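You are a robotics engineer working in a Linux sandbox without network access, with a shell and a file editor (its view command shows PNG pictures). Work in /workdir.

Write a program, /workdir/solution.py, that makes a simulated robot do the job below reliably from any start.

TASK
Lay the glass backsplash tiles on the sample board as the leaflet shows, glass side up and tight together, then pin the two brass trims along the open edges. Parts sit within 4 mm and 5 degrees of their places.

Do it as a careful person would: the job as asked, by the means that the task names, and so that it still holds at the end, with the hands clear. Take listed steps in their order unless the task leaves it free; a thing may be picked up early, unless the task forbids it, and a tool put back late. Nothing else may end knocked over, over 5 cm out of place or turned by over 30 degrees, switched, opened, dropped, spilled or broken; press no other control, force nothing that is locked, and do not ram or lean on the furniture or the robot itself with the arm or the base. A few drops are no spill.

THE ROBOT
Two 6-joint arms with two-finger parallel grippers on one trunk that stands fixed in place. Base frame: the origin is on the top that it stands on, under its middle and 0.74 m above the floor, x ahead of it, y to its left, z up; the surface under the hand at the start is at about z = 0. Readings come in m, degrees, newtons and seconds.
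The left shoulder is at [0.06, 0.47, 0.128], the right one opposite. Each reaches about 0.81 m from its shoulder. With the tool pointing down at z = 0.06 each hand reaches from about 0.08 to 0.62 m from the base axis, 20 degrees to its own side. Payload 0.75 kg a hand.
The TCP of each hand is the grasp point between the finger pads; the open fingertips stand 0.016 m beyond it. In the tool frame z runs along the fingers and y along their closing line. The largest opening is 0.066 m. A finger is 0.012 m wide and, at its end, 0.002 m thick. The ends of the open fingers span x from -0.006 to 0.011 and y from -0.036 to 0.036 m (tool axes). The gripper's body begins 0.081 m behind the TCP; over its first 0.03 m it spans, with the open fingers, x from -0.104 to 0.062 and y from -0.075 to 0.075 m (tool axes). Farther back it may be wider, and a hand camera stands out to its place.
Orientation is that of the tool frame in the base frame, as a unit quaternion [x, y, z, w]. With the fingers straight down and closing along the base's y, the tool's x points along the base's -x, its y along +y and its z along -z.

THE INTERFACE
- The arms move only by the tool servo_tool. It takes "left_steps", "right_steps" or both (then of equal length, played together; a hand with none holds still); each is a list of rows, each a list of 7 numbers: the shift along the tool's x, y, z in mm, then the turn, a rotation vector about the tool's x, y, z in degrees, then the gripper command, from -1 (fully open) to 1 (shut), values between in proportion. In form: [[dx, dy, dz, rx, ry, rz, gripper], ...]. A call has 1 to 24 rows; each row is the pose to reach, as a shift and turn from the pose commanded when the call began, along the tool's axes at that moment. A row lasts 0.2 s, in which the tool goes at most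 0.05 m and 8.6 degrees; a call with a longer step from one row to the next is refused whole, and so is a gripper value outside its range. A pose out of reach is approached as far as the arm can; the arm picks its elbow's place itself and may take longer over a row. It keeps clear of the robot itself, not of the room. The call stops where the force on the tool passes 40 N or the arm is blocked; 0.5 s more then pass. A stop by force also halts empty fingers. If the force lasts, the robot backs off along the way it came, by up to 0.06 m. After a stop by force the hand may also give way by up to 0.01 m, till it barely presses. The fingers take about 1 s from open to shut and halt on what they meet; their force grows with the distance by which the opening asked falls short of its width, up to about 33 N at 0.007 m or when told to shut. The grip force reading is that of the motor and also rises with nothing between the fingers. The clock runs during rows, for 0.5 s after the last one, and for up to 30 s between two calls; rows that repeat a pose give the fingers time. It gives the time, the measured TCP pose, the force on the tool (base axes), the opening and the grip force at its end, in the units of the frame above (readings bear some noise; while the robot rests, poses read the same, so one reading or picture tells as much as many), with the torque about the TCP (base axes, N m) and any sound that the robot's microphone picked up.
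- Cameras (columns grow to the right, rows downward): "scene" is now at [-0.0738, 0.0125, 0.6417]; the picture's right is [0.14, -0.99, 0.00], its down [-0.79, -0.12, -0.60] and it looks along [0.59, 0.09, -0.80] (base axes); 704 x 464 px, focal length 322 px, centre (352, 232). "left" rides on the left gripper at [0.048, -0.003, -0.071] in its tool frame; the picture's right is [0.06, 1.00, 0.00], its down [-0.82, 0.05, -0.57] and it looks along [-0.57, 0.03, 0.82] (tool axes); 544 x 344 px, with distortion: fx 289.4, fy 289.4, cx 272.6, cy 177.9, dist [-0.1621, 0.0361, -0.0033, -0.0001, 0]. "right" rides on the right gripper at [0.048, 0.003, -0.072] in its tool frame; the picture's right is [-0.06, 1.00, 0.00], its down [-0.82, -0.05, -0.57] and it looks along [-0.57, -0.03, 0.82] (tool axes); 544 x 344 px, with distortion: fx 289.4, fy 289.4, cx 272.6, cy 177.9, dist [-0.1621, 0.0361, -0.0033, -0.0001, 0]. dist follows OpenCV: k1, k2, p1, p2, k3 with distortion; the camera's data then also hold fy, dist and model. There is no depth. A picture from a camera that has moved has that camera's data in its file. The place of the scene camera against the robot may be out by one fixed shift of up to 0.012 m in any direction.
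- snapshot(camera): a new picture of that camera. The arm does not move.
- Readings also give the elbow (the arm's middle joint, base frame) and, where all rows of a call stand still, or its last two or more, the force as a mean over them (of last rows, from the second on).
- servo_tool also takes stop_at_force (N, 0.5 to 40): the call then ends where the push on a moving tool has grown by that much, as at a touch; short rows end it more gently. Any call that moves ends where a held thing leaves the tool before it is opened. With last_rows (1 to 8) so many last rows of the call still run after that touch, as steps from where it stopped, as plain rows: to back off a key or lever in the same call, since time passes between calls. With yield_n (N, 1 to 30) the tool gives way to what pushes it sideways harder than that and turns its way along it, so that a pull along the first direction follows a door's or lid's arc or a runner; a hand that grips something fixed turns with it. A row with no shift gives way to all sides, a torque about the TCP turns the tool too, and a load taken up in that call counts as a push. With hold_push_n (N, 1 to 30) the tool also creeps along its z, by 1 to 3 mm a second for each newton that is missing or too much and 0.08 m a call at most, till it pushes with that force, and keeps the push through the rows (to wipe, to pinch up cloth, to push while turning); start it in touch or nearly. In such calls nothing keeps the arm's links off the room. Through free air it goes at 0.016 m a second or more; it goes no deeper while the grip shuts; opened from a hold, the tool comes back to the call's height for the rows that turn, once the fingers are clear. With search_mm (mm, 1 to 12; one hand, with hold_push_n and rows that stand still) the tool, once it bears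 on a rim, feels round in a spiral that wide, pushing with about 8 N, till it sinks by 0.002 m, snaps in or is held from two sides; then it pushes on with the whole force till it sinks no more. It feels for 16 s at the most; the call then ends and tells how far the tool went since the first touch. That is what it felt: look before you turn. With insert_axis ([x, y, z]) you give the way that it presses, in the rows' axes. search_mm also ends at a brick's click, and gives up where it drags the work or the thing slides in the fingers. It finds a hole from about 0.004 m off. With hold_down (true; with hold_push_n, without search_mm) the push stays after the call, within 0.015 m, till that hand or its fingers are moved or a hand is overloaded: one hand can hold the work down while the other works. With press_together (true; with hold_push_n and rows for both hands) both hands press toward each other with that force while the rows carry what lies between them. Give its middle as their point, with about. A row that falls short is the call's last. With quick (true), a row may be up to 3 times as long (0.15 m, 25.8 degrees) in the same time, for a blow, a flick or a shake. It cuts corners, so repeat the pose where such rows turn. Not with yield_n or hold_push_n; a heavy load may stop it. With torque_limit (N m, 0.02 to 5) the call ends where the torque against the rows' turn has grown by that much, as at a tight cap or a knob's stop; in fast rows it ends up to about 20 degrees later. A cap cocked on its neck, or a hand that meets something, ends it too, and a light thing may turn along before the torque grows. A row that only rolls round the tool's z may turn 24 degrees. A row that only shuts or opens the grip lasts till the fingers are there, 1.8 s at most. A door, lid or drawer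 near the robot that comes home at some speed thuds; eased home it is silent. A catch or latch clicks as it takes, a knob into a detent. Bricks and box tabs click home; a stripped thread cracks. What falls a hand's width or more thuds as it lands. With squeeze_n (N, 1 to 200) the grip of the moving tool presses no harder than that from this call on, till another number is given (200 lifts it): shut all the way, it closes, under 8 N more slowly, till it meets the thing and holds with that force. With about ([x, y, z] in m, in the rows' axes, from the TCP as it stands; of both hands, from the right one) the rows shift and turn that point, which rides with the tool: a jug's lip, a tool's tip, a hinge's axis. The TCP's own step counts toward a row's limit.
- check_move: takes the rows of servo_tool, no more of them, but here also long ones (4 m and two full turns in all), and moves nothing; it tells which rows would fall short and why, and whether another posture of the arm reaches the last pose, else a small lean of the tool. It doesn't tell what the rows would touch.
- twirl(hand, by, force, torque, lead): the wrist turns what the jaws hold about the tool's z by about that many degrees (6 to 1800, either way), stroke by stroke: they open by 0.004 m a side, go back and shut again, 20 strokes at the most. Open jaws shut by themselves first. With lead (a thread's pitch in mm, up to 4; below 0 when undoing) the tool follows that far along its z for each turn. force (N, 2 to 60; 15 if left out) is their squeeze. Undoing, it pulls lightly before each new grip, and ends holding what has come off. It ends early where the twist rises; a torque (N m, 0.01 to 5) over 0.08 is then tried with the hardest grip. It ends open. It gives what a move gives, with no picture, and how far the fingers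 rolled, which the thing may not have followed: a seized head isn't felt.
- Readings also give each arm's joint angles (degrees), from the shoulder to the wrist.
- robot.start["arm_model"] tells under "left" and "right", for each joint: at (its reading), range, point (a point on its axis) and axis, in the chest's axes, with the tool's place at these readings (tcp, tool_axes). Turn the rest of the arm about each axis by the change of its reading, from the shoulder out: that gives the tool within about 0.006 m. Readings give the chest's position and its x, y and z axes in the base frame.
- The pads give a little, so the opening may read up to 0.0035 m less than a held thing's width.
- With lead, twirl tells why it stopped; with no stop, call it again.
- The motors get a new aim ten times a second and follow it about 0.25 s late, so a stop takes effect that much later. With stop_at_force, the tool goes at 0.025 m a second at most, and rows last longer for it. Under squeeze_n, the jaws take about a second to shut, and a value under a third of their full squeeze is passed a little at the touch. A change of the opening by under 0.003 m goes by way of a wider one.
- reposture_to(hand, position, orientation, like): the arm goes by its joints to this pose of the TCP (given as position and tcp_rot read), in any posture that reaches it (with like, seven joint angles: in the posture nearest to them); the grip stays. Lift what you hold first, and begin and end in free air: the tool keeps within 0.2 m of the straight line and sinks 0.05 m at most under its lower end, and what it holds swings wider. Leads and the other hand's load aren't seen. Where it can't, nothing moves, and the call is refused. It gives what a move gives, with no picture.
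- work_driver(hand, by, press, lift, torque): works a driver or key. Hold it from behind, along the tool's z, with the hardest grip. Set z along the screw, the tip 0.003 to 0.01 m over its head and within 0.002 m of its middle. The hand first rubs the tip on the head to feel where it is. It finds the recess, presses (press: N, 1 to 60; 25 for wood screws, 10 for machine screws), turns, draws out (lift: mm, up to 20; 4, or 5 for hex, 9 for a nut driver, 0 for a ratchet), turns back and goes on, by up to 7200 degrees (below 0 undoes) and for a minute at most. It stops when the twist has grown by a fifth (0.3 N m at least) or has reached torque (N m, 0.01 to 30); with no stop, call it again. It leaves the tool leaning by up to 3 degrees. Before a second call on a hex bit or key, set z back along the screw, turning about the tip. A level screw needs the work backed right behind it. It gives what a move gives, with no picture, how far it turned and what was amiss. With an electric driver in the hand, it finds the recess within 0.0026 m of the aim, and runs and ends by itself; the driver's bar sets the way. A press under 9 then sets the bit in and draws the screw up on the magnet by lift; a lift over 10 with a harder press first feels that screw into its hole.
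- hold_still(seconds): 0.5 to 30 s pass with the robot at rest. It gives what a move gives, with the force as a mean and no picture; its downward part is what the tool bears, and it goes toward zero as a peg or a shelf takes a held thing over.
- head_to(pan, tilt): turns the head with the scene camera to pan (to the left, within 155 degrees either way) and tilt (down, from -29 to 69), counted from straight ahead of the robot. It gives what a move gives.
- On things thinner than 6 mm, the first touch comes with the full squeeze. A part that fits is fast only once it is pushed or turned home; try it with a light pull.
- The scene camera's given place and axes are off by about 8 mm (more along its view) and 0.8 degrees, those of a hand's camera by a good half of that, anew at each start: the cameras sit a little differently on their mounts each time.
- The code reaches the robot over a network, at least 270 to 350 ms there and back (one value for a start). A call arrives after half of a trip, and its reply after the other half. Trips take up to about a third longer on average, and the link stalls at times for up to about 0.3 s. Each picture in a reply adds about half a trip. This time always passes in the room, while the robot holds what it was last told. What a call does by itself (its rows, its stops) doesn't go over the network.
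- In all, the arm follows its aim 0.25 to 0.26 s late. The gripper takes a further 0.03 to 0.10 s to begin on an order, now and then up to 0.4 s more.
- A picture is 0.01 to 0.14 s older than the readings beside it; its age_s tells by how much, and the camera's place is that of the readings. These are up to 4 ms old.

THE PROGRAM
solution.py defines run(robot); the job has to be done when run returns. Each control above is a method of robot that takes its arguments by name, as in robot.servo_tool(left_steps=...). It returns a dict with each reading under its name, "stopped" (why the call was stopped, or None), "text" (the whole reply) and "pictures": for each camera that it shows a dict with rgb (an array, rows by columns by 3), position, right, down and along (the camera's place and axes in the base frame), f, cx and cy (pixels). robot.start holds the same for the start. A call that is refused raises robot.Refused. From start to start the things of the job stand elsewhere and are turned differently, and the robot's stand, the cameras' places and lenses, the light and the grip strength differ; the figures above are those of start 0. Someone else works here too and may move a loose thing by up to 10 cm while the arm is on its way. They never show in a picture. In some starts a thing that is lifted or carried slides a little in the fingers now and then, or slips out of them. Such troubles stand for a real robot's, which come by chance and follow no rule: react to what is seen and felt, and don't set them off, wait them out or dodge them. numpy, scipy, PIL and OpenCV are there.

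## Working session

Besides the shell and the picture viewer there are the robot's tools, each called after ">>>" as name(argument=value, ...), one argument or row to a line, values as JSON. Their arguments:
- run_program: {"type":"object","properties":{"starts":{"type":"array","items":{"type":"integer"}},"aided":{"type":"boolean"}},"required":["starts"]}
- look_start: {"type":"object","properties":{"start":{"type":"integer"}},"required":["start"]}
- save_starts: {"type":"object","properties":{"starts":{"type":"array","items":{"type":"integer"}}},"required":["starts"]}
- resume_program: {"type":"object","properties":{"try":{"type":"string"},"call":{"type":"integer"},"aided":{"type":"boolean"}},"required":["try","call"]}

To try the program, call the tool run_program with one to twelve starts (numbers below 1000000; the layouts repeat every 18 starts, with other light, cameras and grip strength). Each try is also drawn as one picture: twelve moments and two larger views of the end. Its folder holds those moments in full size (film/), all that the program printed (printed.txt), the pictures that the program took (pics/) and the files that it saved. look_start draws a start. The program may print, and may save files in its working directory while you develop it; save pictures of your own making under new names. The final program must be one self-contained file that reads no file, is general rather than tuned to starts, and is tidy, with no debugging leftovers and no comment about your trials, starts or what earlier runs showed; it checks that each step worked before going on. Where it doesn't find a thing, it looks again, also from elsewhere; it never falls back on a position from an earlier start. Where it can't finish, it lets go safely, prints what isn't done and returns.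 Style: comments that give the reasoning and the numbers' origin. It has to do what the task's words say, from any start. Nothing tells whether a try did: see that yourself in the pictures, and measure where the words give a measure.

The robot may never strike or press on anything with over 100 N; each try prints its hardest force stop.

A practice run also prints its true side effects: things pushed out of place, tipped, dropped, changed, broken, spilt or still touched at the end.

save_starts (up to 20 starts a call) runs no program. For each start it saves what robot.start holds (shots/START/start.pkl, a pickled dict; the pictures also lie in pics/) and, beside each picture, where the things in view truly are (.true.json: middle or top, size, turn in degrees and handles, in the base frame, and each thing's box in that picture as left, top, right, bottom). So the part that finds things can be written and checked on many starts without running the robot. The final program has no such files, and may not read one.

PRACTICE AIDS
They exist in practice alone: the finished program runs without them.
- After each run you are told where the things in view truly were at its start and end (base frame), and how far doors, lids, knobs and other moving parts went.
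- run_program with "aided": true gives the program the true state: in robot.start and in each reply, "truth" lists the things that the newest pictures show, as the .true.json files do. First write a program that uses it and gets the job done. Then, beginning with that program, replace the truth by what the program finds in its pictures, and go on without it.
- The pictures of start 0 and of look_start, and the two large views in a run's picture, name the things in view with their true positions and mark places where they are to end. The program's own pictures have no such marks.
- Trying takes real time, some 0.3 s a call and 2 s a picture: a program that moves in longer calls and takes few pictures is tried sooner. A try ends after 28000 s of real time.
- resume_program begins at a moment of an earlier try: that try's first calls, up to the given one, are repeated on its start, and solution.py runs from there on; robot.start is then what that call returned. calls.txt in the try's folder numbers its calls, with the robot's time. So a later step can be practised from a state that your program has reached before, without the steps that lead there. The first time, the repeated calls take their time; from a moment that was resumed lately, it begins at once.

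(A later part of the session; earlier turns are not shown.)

```bash
cd /workdir && cat src/p1_geometry.py src/p2_vision.py
```

```text
import contextlib
import functools
import itertools
import math
import re
from collections import Counter, namedtuple

import cv2
import numpy as np
from scipy.spatial.transform import Rotation

MM = 0.001
DEG = math.pi / 180


# ---------------------------------------------------------------------------
# Poses: 4 x 4 matrices in metres
# ---------------------------------------------------------------------------

def shift(x=0.0, y=0.0, z=0.0):
    pose = np.eye(4)
    pose[:3, 3] = x, y, z
    return pose


def turn(axis, angle):
    """A turn about x (0), y (1) or z (2)."""
    i, j = (axis + 1) % 3, (axis + 2) % 3
    pose = np.eye(4)
    pose[i, i] = pose[j, j] = math.cos(angle)
    pose[j, i] = math.sin(angle)
    pose[i, j] = -pose[j, i]
    return pose


def inverse(pose):
    back = np.eye(4)
    back[:3, :3] = pose[:3, :3].T
    back[:3, 3] = -pose[:3, :3].T @ pose[:3, 3]
    return back


def apply(pose, points):
    return np.asarray(points) @ pose[:3, :3].T + pose[:3, 3]


def to_pose(step):
    """The pose of a step, which is a shift followed by a rotation vector."""
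    pose = shift(*step[:3])
    pose[:3, :3] = Rotation.from_rotvec(step[3:]).as_matrix()
    return pose


def to_step(pose):
    return np.r_[pose[:3, 3], Rotation.from_matrix(pose[:3, :3]).as_rotvec()]


def frame(axes, origin):
    """A pose from rounded axes (as columns), made exactly square."""
    u, _, v = np.linalg.svd(axes)
    pose = shift(*origin)
    pose[:3, :3] = u @ v
    return pose


def adjoint(pose):
    """Carries a small step from the axes of a pose to those of its parent."""
    axes = pose[:3, :3]
    return np.block([[axes, np.cross(pose[:3, 3], axes.T).T], [np.zeros((3, 3)), axes]])


def spread(*sigmas):
    """The covariance of a step from (mm, degrees) or from six such figures."""
    sigmas = np.repeat(sigmas, 6 // len(sigmas))
    return np.diag((sigmas * np.repeat([MM, DEG], 3)) ** 2)


def heading(pose):
    return math.atan2(pose[1, 0], pose[0, 0])


def level(pose):
    """The same place and heading, without any tilt."""
    return shift(*pose[:3, 3]) @ turn(2, heading(pose))


def wrap(angle):
    return (angle + math.pi) % (2 * math.pi) - math.pi


def distance(a, b):
    return float(np.linalg.norm(a[:3, 3] - b[:3, 3]))


def ramp(value, zero, one):
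    return np.clip((value - zero) / (one - zero), 0, 1)


# ---------------------------------------------------------------------------
# The things of the job. Sizes were measured in hand-camera pictures.
# ---------------------------------------------------------------------------

Box = namedtuple("Box", "low high colour")
Kind = namedtuple("Kind", "name size colour")


def box_mm(low, high, colour):
    return Box(np.array(low) * MM, np.array(high) * MM, colour)


def kind_mm(name, size, colour):
    return Kind(name, tuple(length * MM for length in size), colour)


# The board's frame lies in the middle of its top face, x to the right and y
# upward as the leaflet draws it, with the fixed brass rails at left and top.
SLAB = box_mm((-155, -122.5, -20), (155, 122.5, 0), "grey")
RAILS = [box_mm((-147, -72.5, 0), (-135, 114.5, 14), "brass"),
         box_mm((-147, 102.5, 0), (127, 114.5, 14), "brass")]
CORNER = np.array([-135, 102.5]) * MM
BOARD_TOP = 20 * MM
HOLES = np.array([(-122, -79), (90, -79), (121.5, -60), (121.5, 77)]) * MM
HOLE_RADIUS = 3.15 * MM

# A part's frame lies in its middle, x along it and z toward its show side.
GREEN = kind_mm("green tile", (100, 50, 8), "green")
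GREEN_HALF = kind_mm("green half tile", (50, 50, 8), "green")
WHITE = kind_mm("white tile", (100, 50, 8), "white")
WHITE_HALF = kind_mm("white half tile", (50, 50, 8), "white")
TEAL = kind_mm("teal tile", (100, 50, 8), "teal")
TEAL_HALF = kind_mm("teal half tile", (50, 50, 8), "teal")
MOSAIC = kind_mm("blue mosaic strip", (125, 25, 8), "blue")
LONG_TRIM = kind_mm("long brass trim", (262, 12, 14), "brass")
SHORT_TRIM = kind_mm("short brass trim", (187, 12, 14), "brass")
PIN_LENGTH, PIN_FROM_END = 9 * MM, 25 * MM

TILE_KINDS = [GREEN, GREEN_HALF, WHITE, WHITE_HALF, TEAL, TEAL_HALF, MOSAIC]
TRIM_KINDS = [SHORT_TRIM, LONG_TRIM]

# A kind of part and the pose on the board where one belongs.
Slot = namedtuple("Slot", "kind place")


def tile_rows(*rows):
    """Slots for rows of tiles from the top rail down, each from the left rail on."""
    slots, top = [], CORNER[1]
    for row in rows:
        # Pushed tight, each tile takes up half a millimetre less than its nominal size.
        lengths, width = np.array([kind.size[0] for kind in row]) - 0.5 * MM, row[0].size[1] - 0.5 * MM
        middles = CORNER[0] + np.cumsum(lengths) - lengths / 2
        slots.append([Slot(kind, shift(x, top - width / 2, kind.size[2] / 2)) for kind, x in zip(row, middles)])
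        top -= width
    return slots


def trim_slot(kind, holes):
    x, y = holes[1] - holes[0]
    return Slot(kind, shift(*holes.mean(0), kind.size[2] / 2) @ turn(2, math.atan2(y, x)))


# Steps 2 to 5 of the leaflet lay one row each.
ROWS = tile_rows((GREEN, GREEN, GREEN_HALF), (MOSAIC, MOSAIC),
                 (WHITE_HALF, WHITE, WHITE), (GREEN, TEAL, TEAL_HALF))
# Step 6 pins both trims, in no given order. The short one goes first, for
# then each trim has a stop just beyond its +x end: the top rail, the short trim.
TRIMS = [trim_slot(SHORT_TRIM, HOLES[2:]), trim_slot(LONG_TRIM, HOLES[:2])]


def part_box(kind):
    half = np.array(kind.size) / 2
    return Box(-half, half, kind.colour)


def slot_box(slot):
    corners = apply(slot.place, box_corners(part_box(slot.kind)))
    return Box(corners.min(0), corners.max(0), slot.kind.colour)


def pin_feet(kind):
    x = kind.size[0] / 2 - PIN_FROM_END
    return np.array([(sign * x, 0, -kind.size[2] / 2 - PIN_LENGTH) for sign in (-1, 1)])


def outline_points(length, width, spacing=12 * MM):
    """A grid of points over a rectangle in the plane z = 0."""
    x, y = (np.linspace(-side / 2, side / 2, math.ceil(side / spacing) + 1) for side in (length, width))
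    return np.array([(a, b, 0) for a in x for b in y])


def box_corners(box):
    return np.array(list(itertools.product(*zip(box.low, box.high))))


def box_distance(box, points):
    """How far points lie outside a box; zero within it."""
    return np.linalg.norm(np.maximum(np.maximum(box.low - points, points - box.high), 0), axis=-1)


def same_looks(kind):
    """The turns about a part's z that leave it looking the same."""
    count = 4 if kind.size[0] == kind.size[1] else 2
    return [turn(2, 2 * math.pi * k / count) for k in range(count)]


def face_up(pose):
    return pose[2, 2] > math.cos(45 * DEG)


def as_it_lies(kind, pose):
    """The roll about a part's length that brings z out of its uppermost face, and its kind with the sizes so rolled."""
    quarters = max(range(4), key=lambda count: (pose @ turn(0, count * math.pi / 2))[2, 2])
    length, width, thickness = kind.size
    return turn(0, quarters * math.pi / 2), kind._replace(size=(length, thickness, width)) if quarters % 2 else kind


# ---------------------------------------------------------------------------
# The arms. Link lengths are those of robot.start["arm_model"].
# ---------------------------------------------------------------------------

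SIDES = {"left": -1, "right": 1}
UPPER_ARM, UPPER_ARM_BEND = math.hypot(0.06, 0.3), math.atan2(0.06, 0.3)
FOREARM, WRIST_TO_TCP = 0.3, 0.1997
# "The hand" here is the middle of the fingertips' edge, with the tool's axes.
TCP_TO_HAND = shift(4.3 * MM, 0, 16 * MM)
TIP_HALF_WIDTH = 4.9 * MM
FULL_GAP = 66 * MM
POINTING_DOWN = turn(1, math.pi)
# The joints' ranges less a margin. The elbow stays bent and the wrist folded,
# clear of the postures in which small moves of the hand swing the joints.
JOINT_LOW = np.array([-150, -90, 32, -150, 20, -168]) * DEG
JOINT_HIGH = np.array([150, 66, 165, 150, 120, 168]) * DEG


def shoulder(side):
    return np.array([0.06, -0.47 * SIDES[side], 0.1281])


def arm_frames(side, joints):
    """The poses of the elbow, the wrist and the hand."""
    elbow = (shift(*shoulder(side)) @ turn(2, joints[0]) @ turn(1, joints[1])
             @ shift(0.06, 0, 0.3) @ turn(1, joints[2]))
    wrist = elbow @ shift(z=FOREARM) @ turn(2, joints[3]) @ turn(1, joints[4])
    return elbow, wrist, wrist @ turn(2, joints[5]) @ shift(z=WRIST_TO_TCP) @ TCP_TO_HAND


def forward(side, joints):
    return arm_frames(side, joints)[2]


def backward(side, hand):
    """The joints (elbow up) that put the hand at a pose; None out of reach."""
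    x, y, z = apply(hand, -TCP_TO_HAND[:3, 3] - (0, 0, WRIST_TO_TCP)) - shoulder(side)
    out = math.hypot(x, y)
    cosine = (out * out + z * z - UPPER_ARM ** 2 - FOREARM ** 2) / (2 * UPPER_ARM * FOREARM)
    if abs(cosine) > 1:
        return None
    bend = math.acos(cosine)
    swing = math.atan2(y, x)
    lift = (math.atan2(out, z) - UPPER_ARM_BEND
            - math.atan2(FOREARM * math.sin(bend), UPPER_ARM + FOREARM * cosine))
    elbow = bend + UPPER_ARM_BEND
    rest = turn(1, -lift - elbow) @ turn(2, -swing) @ hand
    return np.array([swing, lift, elbow, math.atan2(rest[1, 2], rest[0, 2]),
                     math.acos(max(-1.0, min(1.0, rest[2, 2]))), math.atan2(rest[2, 1], -rest[2, 0])])


def given_mount(side):
    """The camera's pose on the hand as the robot reports it."""
    s = SIDES[side]
    axes = [[-0.0598 * s, -0.8157, -0.5755], [0.9982, -0.049 * s, -0.0342 * s], [0, -0.5765, 0.8171]]
    return inverse(TCP_TO_HAND) @ frame(np.array(axes), (0.048, 0.003 * s, -0.0714))


# A finger in the hand's frame (mm), y counted outward from its inner tip.
# Three straight edges of its silhouette serve to find the camera's true mount.
FINGER_EDGES = np.array([[(4.9, -0.1, 0), (-4.9, -0.1, 0)],
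                         [(-4.9, -0.1, 0), (-21.55, 4.56, -46)],
                         [(4.9, 1.82, 0), (14.1, 22.2, -46)]]) * MM
FINGER_OUTLINE = np.array([(-32, 7.5, -76), (-4.9, -0.1, 0), (4.9, -0.1, 0), (4.9, 1.8, 0),
                           (14.1, 22.2, -46), (17, 27, -58), (24, 29, -62), (26, 60, -62),
                           (-4, 80, -76)]) * MM
# The gripper's body as the task gives it, and the wrist behind it.
HAND_BODY = box_mm((-108, -75, -150), (66, 75, -72), None)
WRIST = box_mm((-40, -40, -250), (40, 40, -150), None)


def on_finger(points, gap, sign):
    return (points + (0, gap / 2, 0)) * (1, sign, 1)


# ---------------------------------------------------------------------------
# Pictures
# ---------------------------------------------------------------------------

# Hues are log(R/G) and log(B/G), counted from the board's grey.
WOOD_HUE, TRAY_HUE = (0.14, -0.22), (-0.19, 0.11)
USUAL_CAST, CAST_SIGMA = np.array([0.06, -0.08]), 0.07
WOOD_OVER_GREY = 0.22  # the table is this much brighter than board and trays (log)
EDGE_NOISE = 0.35  # px, what is left of blur and bloom along a whole edge


class Picture:
    """A hand camera's picture, with the camera's pose and what the fingers hide."""

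    def __init__(self, data, mount, hand, gap, cast=None):
        self.data, self.mount, self.gap = data, mount, gap
        self.camera = hand @ mount
        self.hand = hand
        self.rgb = cv2.GaussianBlur(data["rgb"].astype(np.float32), (0, 0), 0.6)
        self.size = np.array(self.rgb.shape[1::-1])
        self.free = self._free_of_fingers()
        logs = np.log(self.rgb + 5)
        self.hues, self.light = logs[..., [0, 2]] - logs[..., [1]], logs[..., 1]
        self.usable = (self.free > 0) & (self.rgb.max(2) < 250) & (self.rgb.max(2) > 50)
        self.colours = self._colours(guess_cast(self.hues[self.usable]) if cast is None else cast)

    def project(self, points):
        """Pixels of points in the camera's frame; far outside if out of view."""
        depth = np.maximum(points[..., 2], 1e-3)
        x, y = points[..., 0] / depth, points[..., 1] / depth
        # The lens model holds out to the picture's corners, a slope of about 1.4.
        squeeze = np.minimum(1, 1.9 / np.maximum(np.hypot(x, y), 1e-9))
        x, y = x * squeeze, y * squeeze
        k1, k2, p1, p2, k3 = self.data["dist"]
        r2 = x * x + y * y
        gain = 1 + r2 * (k1 + r2 * (k2 + r2 * k3))
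        return np.stack([self.data["f"] * (x * gain + 2 * p1 * x * y + p2 * (r2 + 2 * x * x)) + self.data["cx"],
                         self.data["fy"] * (y * gain + 2 * p2 * x * y + p1 * (r2 + 2 * y * y)) + self.data["cy"]], -1)

    def pixels(self, points):
        """Pixels of points in the base frame."""
        return self.project(apply(inverse(self.camera), points))

    def shows(self, pixels):
        return sample(self.free, pixels) > 0.99

    def hues_at(self, points):
        """The hues at those of some points that show and are well exposed."""
        pixels = self.pixels(points)
        return sample(self.hues, pixels)[sample(self.usable.astype(np.float32), pixels) > 0.99]

    def _free_of_fingers(self):
        hidden = np.zeros(self.rgb.shape[:2], np.uint8)
        for sign in (1, -1):
            corners = on_finger(FINGER_OUTLINE, self.gap, sign)
            ring = np.linspace(corners, np.roll(corners, -1, 0), 12, axis=1).reshape(-1, 3)
            cv2.fillPoly(hidden, [np.round(self.project(apply(inverse(self.mount), ring))).astype(np.int32)], 1)
        hidden[[0, -1]] = hidden[:, [0, -1]] = 1
        return 1 - cv2.dilate(hidden, np.ones((7, 7), np.uint8)).astype(np.float32)

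    def _colours(self, cast):
        """For each material, a map from 0 to 1 of how much a pixel looks like it."""
        (a, b), light, usable = np.moveaxis(self.hues - cast, 2, 0), self.light, self.usable

        def near(hue, within):
            return ramp(np.hypot(a - hue[0], b - hue[1]), 2 * within, within)

        grey, wood, tray = near((0, 0), 0.06), near(WOOD_HUE, 0.07), near(TRAY_HUE, 0.07)
        # White glass has the board's hue too, so grey counts little toward the plain brightness.
        plain = np.r_[light[(grey > 0.9) & usable][::3], light[(tray > 0.9) & usable],
                      light[(wood > 0.9) & (self.free > 0)] - WOOD_OVER_GREY]
        light = light - (np.median(plain) if len(plain) > 500 else math.log(150))
        glare = ramp(self.rgb.min(2), 215, 245)
        white = np.maximum(near((-0.02, 0.01), 0.08) * ramp(light, 0.05, 0.35), glare)
        # Where the blue channel is at the camera's limit, blue glass turns a pale cyan.
        clipped = ramp(self.rgb[..., 2], 238, 248) * ramp(b, 0, 0.06) * (1 - glare)
        blue = np.maximum(ramp(b, 0.17, 0.25), clipped) * ramp(a, -0.03, -0.1)
        yellow = ramp(-b - 0.9 * a, 0.14, 0.26) * ramp(a, -0.14, -0.08)
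        # Brass pales on its way to glare: red and green reach the camera's limit first.
        shine = np.maximum(ramp(light, 0.38, 0.5), ramp(self.rgb[..., :2].min(2), 218, 238)) * ramp(a, -0.2, -0.14) * ramp(b, 0.2, 0.12)
        return {"grey": grey * ramp(light, -0.9, -0.6) * ramp(light, 0.5, 0.3),
                "wood": wood,
                "green": ramp(-a - b, 0.1, 0.22) * ramp(a, -0.02, -0.07) * ramp(b, -0.02, -0.08) * ramp(a, -0.4, -0.3),
< truncated lines 374-497 >
... in the picture for a step of the shape.
        moved = [picture.project(apply(local @ to_pose(1e-5 * step), self.points)) for step in np.eye(6)]
        self.slopes = np.sum((np.array(moved) - self.pixels) * self.outward, -1).T / 1e-5

    def strengths(self, reach):
        """How much it looks like this edge, from reach px inside to reach px outside."""
        offsets = np.arange(-reach - 2, reach + 3)
        pixels = self.pixels[:, None] + offsets[:, None] * self.outward[:, None]
        profile = sum(sample(self.picture.rgb, pixels + k * self.along[:, None]) for k in (-1.5, 0, 1.5)) / 3
        change = profile[:, 1:-3] - profile[:, 3:-1]
        contrast = np.linalg.norm(change, axis=2)
        likeness = np.ones_like(contrast)
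        for index in np.unique(self.which):
            edge, rows = self.edges[index], self.which == index
            if edge.colour:
                inside = sample(self.picture.colours[edge.colour], pixels[rows])
                likeness[rows] = 0.25 + 0.55 * inside[:, :-4] + 0.2 * np.maximum(inside[:, :-4] - inside[:, 4:], 0)
            contrast[rows] *= edge.brighter * change[rows].sum(2) >= 0
        peak = np.ones_like(contrast, bool)
        peak[:, [0, -1]] = False
        peak[:, 1:-1] = (contrast[:, 1:-1] >= contrast[:, 2:]) & (contrast[:, 1:-1] > contrast[:, :-2])
        # Grain gives contrasts up to about 10 grey levels, a real edge 30 or more.
        strength = peak * likeness * (contrast ** 2 / (contrast ** 2 + 20 ** 2)) * self.picture.shows(pixels[:, 2:-2])
        left, right = np.roll(contrast, 1, 1), np.roll(contrast, -1, 1)
        fraction = np.clip(0.5 * (left - right) / np.minimum(left - 2 * contrast + right, -1e-6), -0.5, 0.5)
        return strength, offsets[2:-2] + fraction


def likeliest_step(outline, covariance, tries=300):
    """The step that brings most of an outline onto edges.

    Each try ties a few random points to edges that are still plausible for
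    them, narrowing its pose as it goes. So stray edges can't trap the fit.
    """
    slopes, rng = outline.slopes, np.random.default_rng(0)
    sigmas = np.sqrt(np.einsum("ni,ij,nj->n", slopes, covariance, slopes))
    reach = int(np.clip(3 * np.percentile(sigmas, 80), 4, 50))
    strength, offsets = outline.strengths(reach)
    steps, spreads = np.zeros((tries, 6)), np.tile(covariance, (tries, 1, 1))
    # Short edges fix directions that long ones leave open, so they are drawn more often.
    chances = 1 / np.sqrt(np.bincount(outline.which)[outline.which])
    for _ in range(14):
        point = rng.choice(len(slopes), tries, p=chances / chances.sum())
        gain = np.einsum("tij,tj->ti", spreads, slopes[point])
        variance = np.sum(gain * slopes[point], 1) + 0.7 ** 2
        miss = offsets[point] - np.sum(steps * slopes[point], 1)[:, None]
        odds = np.cumsum(strength[point] ** 2 * np.exp(-0.25 * miss ** 2 / variance[:, None]), 1)
        drawn = rng.random(tries) * (odds[:, -1] + 0.03)
        tied = drawn < odds[:, -1]
        miss = miss[np.arange(tries), (odds > drawn[:, None]).argmax(1)]
        steps += gain * (tied * miss / variance)[:, None]
        spreads -= gain[:, :, None] * gain[:, None] * (tied / variance)[:, None, None]
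    soft = cv2.GaussianBlur(strength.astype(np.float32), (7, 1), 1.2) * 3
    columns = np.clip(np.round(steps @ slopes.T).astype(int) + reach, 0, 2 * reach)
    weights = np.minimum(1, 12 / np.bincount(outline.which)[outline.which]) ** 0.5
    scores = soft[np.arange(len(slopes)), columns] @ weights
    scores -= 0.25 * np.einsum("ti,ij,tj->t", steps, np.linalg.inv(covariance), steps)
    return steps[scores.argmax()]


def fit_shape(picture, shape, guess, covariance, covers=()):
    """Fits a shape near a guess, whose covariance is given in the shape's own axes.

    covers are (box, pose) pairs that may stand in front of it. The fit's support
    is the share of the outline that lies on fitting edges, seen its length in px.
    """
    pose, prior = guess, np.linalg.inv(covariance)
    outline = Outline(picture, shape, pose, covers)
    for stage in range(6):
        if len(outline.points) < 8:
            return Fit(guess, covariance, 0.0, 0.0)
        if stage < 2:
            step = likeliest_step(outline, covariance if stage == 0 else covariance / 6)
        else:
            strength, offsets = outline.strengths(4)
            best = (strength * np.exp(-0.5 * (offsets / 1.5) ** 2)).argmax(1)
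            strength, miss = (values[np.arange(len(best)), best] for values in (strength, offsets))
            # The errors along one edge go together: it counts as four points at most.
            weights = strength / (1 + (miss / 0.7) ** 2) ** 2 / EDGE_NOISE ** 2
            weights *= np.minimum(1, 4 / np.bincount(outline.which)[outline.which])
            information = prior + outline.slopes.T @ (outline.slopes * weights[:, None])
            step = np.linalg.solve(information, outline.slopes.T @ (weights * miss) - prior @ to_step(inverse(guess) @ pose))
        pose = pose @ to_pose(step)
        if stage < 5:
            outline = Outline(picture, shape, pose, covers)
    lengths = np.minimum(outline.spacing, 8)
    # From close up, the rounding of an edge spans more than a pixel.
    allowed = np.maximum(1, 0.5 * MM * np.linalg.norm(outline.slopes[:, :3], axis=1))
    support = np.sum(lengths * ramp(strength, 0.08, 0.35) * ramp(np.abs(miss) / allowed, 1.8, 1.0)) / lengths.sum()
    return Fit(pose, np.linalg.inv(information), float(support), float(lengths.sum()))


def finger_shape(gap):
    edges = []
    for sign in (1, -1):
        inner = on_finger(np.array([0, 6, -18]) * MM, gap, sign)
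        edges += [straight_edge(*on_finger(ends, gap, sign), inner, None, -1) for ends in FINGER_EDGES]
    return Shape([], edges)


def bevelled(box):
    """A brass bar as its outline shows it: its edges are rounded off."""
    return Box(box.low + 0.35 * MM, box.high - 0.35 * MM, box.colour)


def glass(box):
    """A tile's glass stands 1.7 mm back from the rim of a backing 3 mm thick."""
    return Box(box.low + np.array([1.7, 1.7, 3]) * MM, box.high - np.array([1.7, 1.7, 0]) * MM, box.colour)


class TileShape(Shape):
    """A tile. Its whitish backing makes a part of the outline only from the side or from behind."""

    def __init__(self, kind):
        body = part_box(kind)
        boxes = [glass(body)]
        if kind == MOSAIC:
            square = glass(box_mm((-12.5, -12.5, -4), (12.5, 12.5, 4), None))
            boxes = [Box(square.low + (k * 25 * MM, 0, 0), square.high + (k * 25 * MM, 0, 0), "light blue" if k % 2 else "dark blue")
                     for k in range(-2, 3)]
        super().__init__(boxes)
        self.backed = Shape(boxes + [Box(body.low, body.high - (0, 0, 5 * MM), "white")])

    def edges(self, eye):
        return super().edges(eye) if eye[2] > 0.25 * np.linalg.norm(eye) else self.backed.edges(eye)


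def part_shape(kind):
    return TileShape(kind) if kind in TILE_KINDS else Shape([bevelled(part_box(kind))])


def board_shape(laid=(), with_tiles=True):
    """The board with what is laid on it. Without their own edges, tiles still hide others."""
    tiles = [slot_box(slot) for slot in laid if slot.kind in TILE_KINDS]
    bars = RAILS + [slot_box(slot) for slot in laid if slot.kind in TRIM_KINDS]
    tops = [SLAB] + [glass(box) for box in tiles if with_tiles]
    edges = [edge for box in tops for edge in box_edges(box, np.zeros(3), top_only=True)]
    return Shape(map(bevelled, bars), edges + hole_edges(), [Box(box.low, box.high - (0, 0, MM), None) for box in tiles])


def laid_shape(slot, others):
    """A laid part, less what its neighbours hide of it."""
    corners = [apply(inverse(slot.place), box_corners(box)) for box in RAILS + [slot_box(other) for other in others]]
    return Shape(part_shape(slot.kind).boxes, plain=[Box(each.min(0), each.max(0) - (0, 0, MM), None) for each in corners])


Looks = namedtuple("Looks", "shades whole runs_on")


def looks(picture, kind, pose):
    """How much a part's top has of each colour, and whether it is seen to end, or to run on, where it should end."""
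    length, width, thickness = kind.size

    def shade(colour, points):
        pixels = picture.pixels(apply(pose, points + (0, 0, thickness / 2)))
        shown = picture.shows(pixels)
        return sample(picture.colours[colour], pixels[shown]).mean() if shown.mean() > 0.3 else math.nan

    top = outline_points(length - 8 * MM, width - 8 * MM, 4 * MM)
    shades = {other.colour: np.nan_to_num(shade(other.colour, top))
              for other in TILE_KINDS + TRIM_KINDS if other.size == kind.size}
    if "white" in shades:
        # Any glass may glare, so glare says little.
        shades["white"] -= 0.75 * np.nan_to_num(shade("glare", top))
    # Glare gives the table a part's colour too, so what lies beyond an end counts against what lies beside that.
    beyond = outline_points(6 * MM, width - 8 * MM, 3 * MM) + (length / 2 + 16 * MM, 0, -thickness / 2)
    ends = np.array([shade(kind.colour, apply(turned, beyond))
                     - min(np.nan_to_num(shade(kind.colour, apply(turned, beyond + (0, side * (width + 8 * MM), 0)))) for side in (-1, 1))
                     for turned in same_looks(kind)])
    return Looks(shades, bool(np.all(ends < 0.6)), bool(np.any(ends > 0.6)))


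# ---------------------------------------------------------------------------
# Searching a picture for things whose place isn't known
# ---------------------------------------------------------------------------

WORK_AREA = np.array([(0.02, -0.75), (0.72, 0.75)])  # what the hands can reach on the table
SIGHT = 0.42  # farther from the camera, a pixel covers more than 1.5 mm


class PlanView:
    """A picture as seen from straight above, true to scale at one height."""

    def __init__(self, picture, height, cell):
        self.picture, self.height, self.cell = picture, height, cell
        eye, ahead = picture.camera[:3, 3], picture.camera[:3, 2]
        self.middle = eye[:2] + ahead[:2] * min((eye[2] - height) / max(-ahead[2], 0.1), 0.25)
        self.half = round(0.36 / cell)
        cells = np.stack(np.mgrid[-self.half:self.half + 1, -self.half:self.half + 1][::-1], -1)
        self.points = np.dstack([self.middle + cells * cell, np.full(cells.shape[:2], height)])
        self.pixels = picture.pixels(self.points).astype(np.float32)
        near = np.linalg.norm(self.points[..., :2] - eye[:2], axis=2) < SIGHT
        inside = np.all((self.points[..., :2] > WORK_AREA[0]) & (self.points[..., :2] < WORK_AREA[1]), 2)
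        self.shown = (picture.shows(self.pixels) & near & inside).astype(np.float32)

    def colour(self, name):
        return sample(self.picture.colours[name], self.pixels)

    def search(self, maps, angles, score, count):
        """The best few level poses for a pattern, as (score, pose).

        score gets a function mean(map, x, y, length, width), which gives at every
        cell the mean of a map over that rectangle in the pattern's axes, and the
        share of the rectangle that is shown.
        """
        size, found = 2 * self.half + 1, []
        layers = np.dstack([layer * self.shown for layer in maps] + [self.shown]).astype(np.float32)
        for angle in angles:
            warp = cv2.getRotationMatrix2D((self.half, self.half), angle / DEG, 1)
            turned = cv2.split(cv2.warpAffine(layers, warp, (size, size)))

            def mean(index, x, y, length, width):
                cells = tuple(2 * int(side / self.cell / 2) + 1 for side in (length, width))
                offset = (-round(y / self.cell), -round(x / self.cell))
                total, shown = (np.roll(cv2.blur(turned[k], cells, borderType=cv2.BORDER_CONSTANT), offset, (0, 1))
                                for k in (index, -1))
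                return total / (shown + 0.05), shown

            scores = score(mean).astype(np.float32)
            for _ in range(count):
                _, value, _, (column, row) = cv2.minMaxLoc(scores)
                place = (np.array([column, row]) - self.half) * self.cell
                found.append((value, shift(*self.middle, self.height) @ turn(2, angle) @ shift(*place)))
                cv2.circle(scores, (column, row), round(0.02 / self.cell), -9.0, -1)
        best = []
        for value, pose in sorted(found, key=lambda item: -item[0]):
            if len(best) < count and all(distance(pose, other) > 0.02 or abs(wrap(heading(pose) - heading(other))) > 25 * DEG
                                         for _, other in best):
                best.append((value, pose))
        return best


def sides_mean(mean, index, length, width, gap, band):
    """A map's means in bands along the four sides of a rectangle, gap outside it."""
    x, y = length / 2 + gap + band / 2, width / 2 + gap + band / 2
    return ([mean(index, sign * x, 0, band, width) for sign in (1, -1)]
            + [mean(index, 0, sign * y, length, band) for sign in (1, -1)])


def board_guesses(picture):
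    """Poses at which a grey slab shows, with brass where its rails belong."""
    plan = PlanView(picture, BOARD_TOP, 4 * MM)
    tiles = sum(plan.colour(name) for name in ("green", "teal", "blue", "white"))
    slab = np.minimum(plan.colour("grey") + 0.5 * tiles, 1)
    length, width = (SLAB.high - SLAB.low)[:2]

    def score(mean):
        inside, shown = mean(0, 0, 0, length, width)
        total = inside * ramp(shown, 0.1, 0.5)
        for outside, seen in sides_mean(mean, 0, length, width, 4 * MM, 20 * MM):
            total += 0.25 * (0.5 - outside) * ramp(seen, 0, 0.4) * inside
        for rail in RAILS:
            brass, seen = mean(1, *(rail.low + rail.high)[:2] / 2, *((rail.high - rail.low)[:2] + 16 * MM))
            total += 0.6 * (brass - 0.1) * ramp(seen, 0, 0.4) * inside
        return total

    return [pose for _, pose in plan.search([slab, plan.colour("brass")], np.arange(0, 360, 5) * DEG, score, 4)]


def part_guesses(picture, kind, height, count):
    """Poses at which a patch of a part's colour and size shows."""
    plan = PlanView(picture, height + kind.size[2] / 2, 3 * MM)
    own = plan.colour(kind.colour)
    length, width = kind.size[:2]

    def score(mean):
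        # Glare hides the glass's colour in places, so it counts for a little.
        inside, shown = mean(1, 0, 0, length - 3 * MM, width - 3 * MM)
        sides = sides_mean(mean, 0, length, width, 6 * MM, 9 * MM)
        spill = np.max([outside + 0.4 * (1 - seen) for outside, seen in sides], 0)
        return inside * ramp(shown, 0.3, 0.8) - 0.6 * spill - 0.1 * sum(outside for outside, _ in sides)

    angles = np.arange(0, 360 / len(same_looks(kind)), 4 if kind.colour == "brass" else 7.5) * DEG
    found = plan.search([own, np.maximum(own, 0.5 * plan.colour("glare"))], angles, score, count)
    return [pose @ shift(z=-kind.size[2] / 2) for value, pose in found if value > 0.2]
```

```bash
cd /workdir && sed -n 80,215p src/p2_vision.py
```

```text
        shine = np.maximum(ramp(light, 0.38, 0.5), ramp(self.rgb[..., :2].min(2), 218, 238)) * ramp(a, -0.2, -0.14) * ramp(b, 0.2, 0.12)
        return {"grey": grey * ramp(light, -0.9, -0.6) * ramp(light, 0.5, 0.3),
                "wood": wood,
                "green": ramp(-a - b, 0.1, 0.22) * ramp(a, -0.02, -0.07) * ramp(b, -0.02, -0.08) * ramp(a, -0.4, -0.3),
                "teal": ramp(-a - 1.5 * np.abs(b - 0.02), 0.18, 0.32),
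                "blue": blue,
                "dark blue": blue * ramp(a + b, 0.0, 0.07),
                "light blue": blue * ramp(a + b, 0.09, 0.02),
                "white": white,
                "glare": glare,
                "brass": np.minimum(yellow + glare + shine, 1),
                "dark": ramp(light, -0.25, -0.6)}


def sample(image, pixels):
    """Values of an image between its pixels; zero outside it."""
    pixels = np.asarray(pixels, np.float32)
    rows = pixels.reshape(-1, pixels.shape[-2] if pixels.ndim > 1 else 1, 2)
    values = cv2.remap(image, rows, None, cv2.INTER_LINEAR, borderMode=cv2.BORDER_CONSTANT)
    return values.reshape(pixels.shape[:-1] + image.shape[2:])


def guess_cast(hues):
    """The tint of light and camera, till it is measured: the offset that best explains the three large surfaces."""
    counts = np.histogram2d(*hues.T, bins=121, range=[(-0.605, 0.605)] * 2)[0]
    density = cv2.GaussianBlur(counts.astype(np.float32), (0, 0), 2.0)
    score = sum(np.roll(density, (-round(100 * da), -round(100 * db)), (0, 1)) * weight
                for (da, db), weight in (((0, 0), 1.0), (WOOD_HUE, 0.7), (TRAY_HUE, 1.0)))
    offsets = np.stack(np.mgrid[-60:61, -60:61], -1) / 100
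    score = (score + 1e-6) * np.exp(-0.5 * np.sum(((offsets - USUAL_CAST) / CAST_SIGMA) ** 2, -1))
    return offsets[np.unravel_index(score.argmax(), score.shape)].astype(np.float32)


# ---------------------------------------------------------------------------
# Fitting known shapes to the edges in a picture
# ---------------------------------------------------------------------------

# Points along one edge, its direction, a point on its inner side, the material
# on that side, and whether that side is brighter (1), darker (-1) or either (0).
Edge = namedtuple("Edge", "points direction inner colour brighter")
Fit = namedtuple("Fit", "pose covariance support seen")


def straight_edge(start, end, inner, colour, brighter=0):
    length = np.linalg.norm(end - start)
    count = max(3, round(length / (4 * MM)))
    places = (np.arange(count)[:, None] + 1) / (count + 1)
    return Edge(start + places * (end - start), (end - start) / length, inner, colour, brighter)


def box_edges(box, eye, top_only=False):
    """The edges of a box's silhouette as seen from eye, or those of its top face."""
    bounds, edges = np.array([box.low, box.high]), []
    faces = np.array([eye < box.low, eye > box.high])
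    for along, i, j in itertools.product(range(3), (0, 1), (0, 1)):
        first, second = [axis for axis in range(3) if axis != along]
        if not (along < 2 and j == 1 if top_only else faces[i, first] != faces[j, second]):
            continue
        start, end = bounds.copy()
        start[first] = end[first] = bounds[i, first]
        start[second] = end[second] = bounds[j, second]
        inner = bounds.mean(0)
        if top_only:
            inner[2] = box.high[2]
        edges.append(straight_edge(start, end, inner, box.colour))
    return edges


def hole_edges():
    angles = np.arange(8) * math.pi / 4
    ring = np.c_[np.cos(angles), np.sin(angles), 0 * angles]
    return [Edge(np.r_[hole, 0] + HOLE_RADIUS * ring, np.cross((0, 0, 1), ring), np.r_[hole, 0], "dark", -1)
            for hole in HOLES]


def behind(box, points, eye, margin):
    """Which points a box, grown by margin, hides from eye."""
    rays = eye - points
    rays[np.abs(rays) < 1e-9] = 1e-9
    near, far = (box.low - margin - points) / rays, (box.high + margin - points) / rays
    return np.maximum(near, far).min(1) > np.maximum(np.minimum(near, far).max(1), 0)


class Shape:
    """Boxes, and maybe further edges, that move together."""

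    def __init__(self, boxes, fixed_edges=(), plain=()):
        self.boxes, self.fixed_edges, self.plain = list(boxes), list(fixed_edges), list(plain)

    def edges(self, eye):
        """The edges that show from eye, which is given in the shape's own frame."""
        edges = [(edge, None) for edge in self.fixed_edges]
        edges += [(edge, box) for box in self.boxes for edge in box_edges(box, eye)]
        shown = []
        for edge, owner in edges:
            keep = np.ones(len(edge.points), bool)
            for box in self.boxes + self.plain:
                if box is not owner:
                    keep &= ~behind(box, edge.points, eye, 0.7 * MM)
            shown.append((edge, keep))
        return shown


class Outline:
    """A shape's edge points as they fall in a picture at one pose."""

    def __init__(self, picture, shape, pose, covers=()):
        local = inverse(picture.camera) @ pose
        shown = shape.edges(inverse(local)[:3, 3])

        def gather(field):
            return np.concatenate([np.broadcast_to(getattr(edge, field), edge.points.shape) for edge, _ in shown])

        points, keep = gather("points"), np.concatenate([keep for _, keep in shown])
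        which = np.repeat(np.arange(len(shown)), [len(keep) for _, keep in shown])
        for box, place in covers:
            keep &= ~behind(box, apply(inverse(place) @ pose, points), apply(inverse(place), picture.camera[:3, 3]), 2 * MM)
        pixels = picture.project(apply(local, points))
        keep &= picture.shows(pixels)
        self.points, self.pixels, self.which = points[keep], pixels[keep], which[keep]
        self.edges, self.picture = [edge for edge, _ in shown], picture
        along = picture.project(apply(local, self.points + 1e-4 * gather("direction")[keep])) - self.pixels
        inward = picture.project(apply(local, self.points + 1e-3 * (gather("inner")[keep] - self.points))) - self.pixels
        self.spacing = np.linalg.norm(along, axis=1) * 40  # px between neighbouring points
        self.along = along / np.maximum(np.linalg.norm(along, axis=1, keepdims=True), 1e-12)
        across = self.along[:, ::-1] * (1, -1)
        self.outward = across * np.where(np.sum(across * inward, 1) > 0, -1, 1)[:, None]
        # How far each point moves outward in the picture for a step of the shape.
        moved = [picture.project(apply(local @ to_pose(1e-5 * step), self.points)) for step in np.eye(6)]
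        self.slopes = np.sum((np.array(moved) - self.pixels) * self.outward, -1).T / 1e-5

    def strengths(self, reach):
        """How much it looks like this edge, from reach px inside to reach px outside."""
        offsets = np.arange(-reach - 2, reach + 3)
        pixels = self.pixels[:, None] + offsets[:, None] * self.outward[:, None]
        profile = sum(sample(self.picture.rgb, pixels + k * self.along[:, None]) for k in (-1.5, 0, 1.5)) / 3
```

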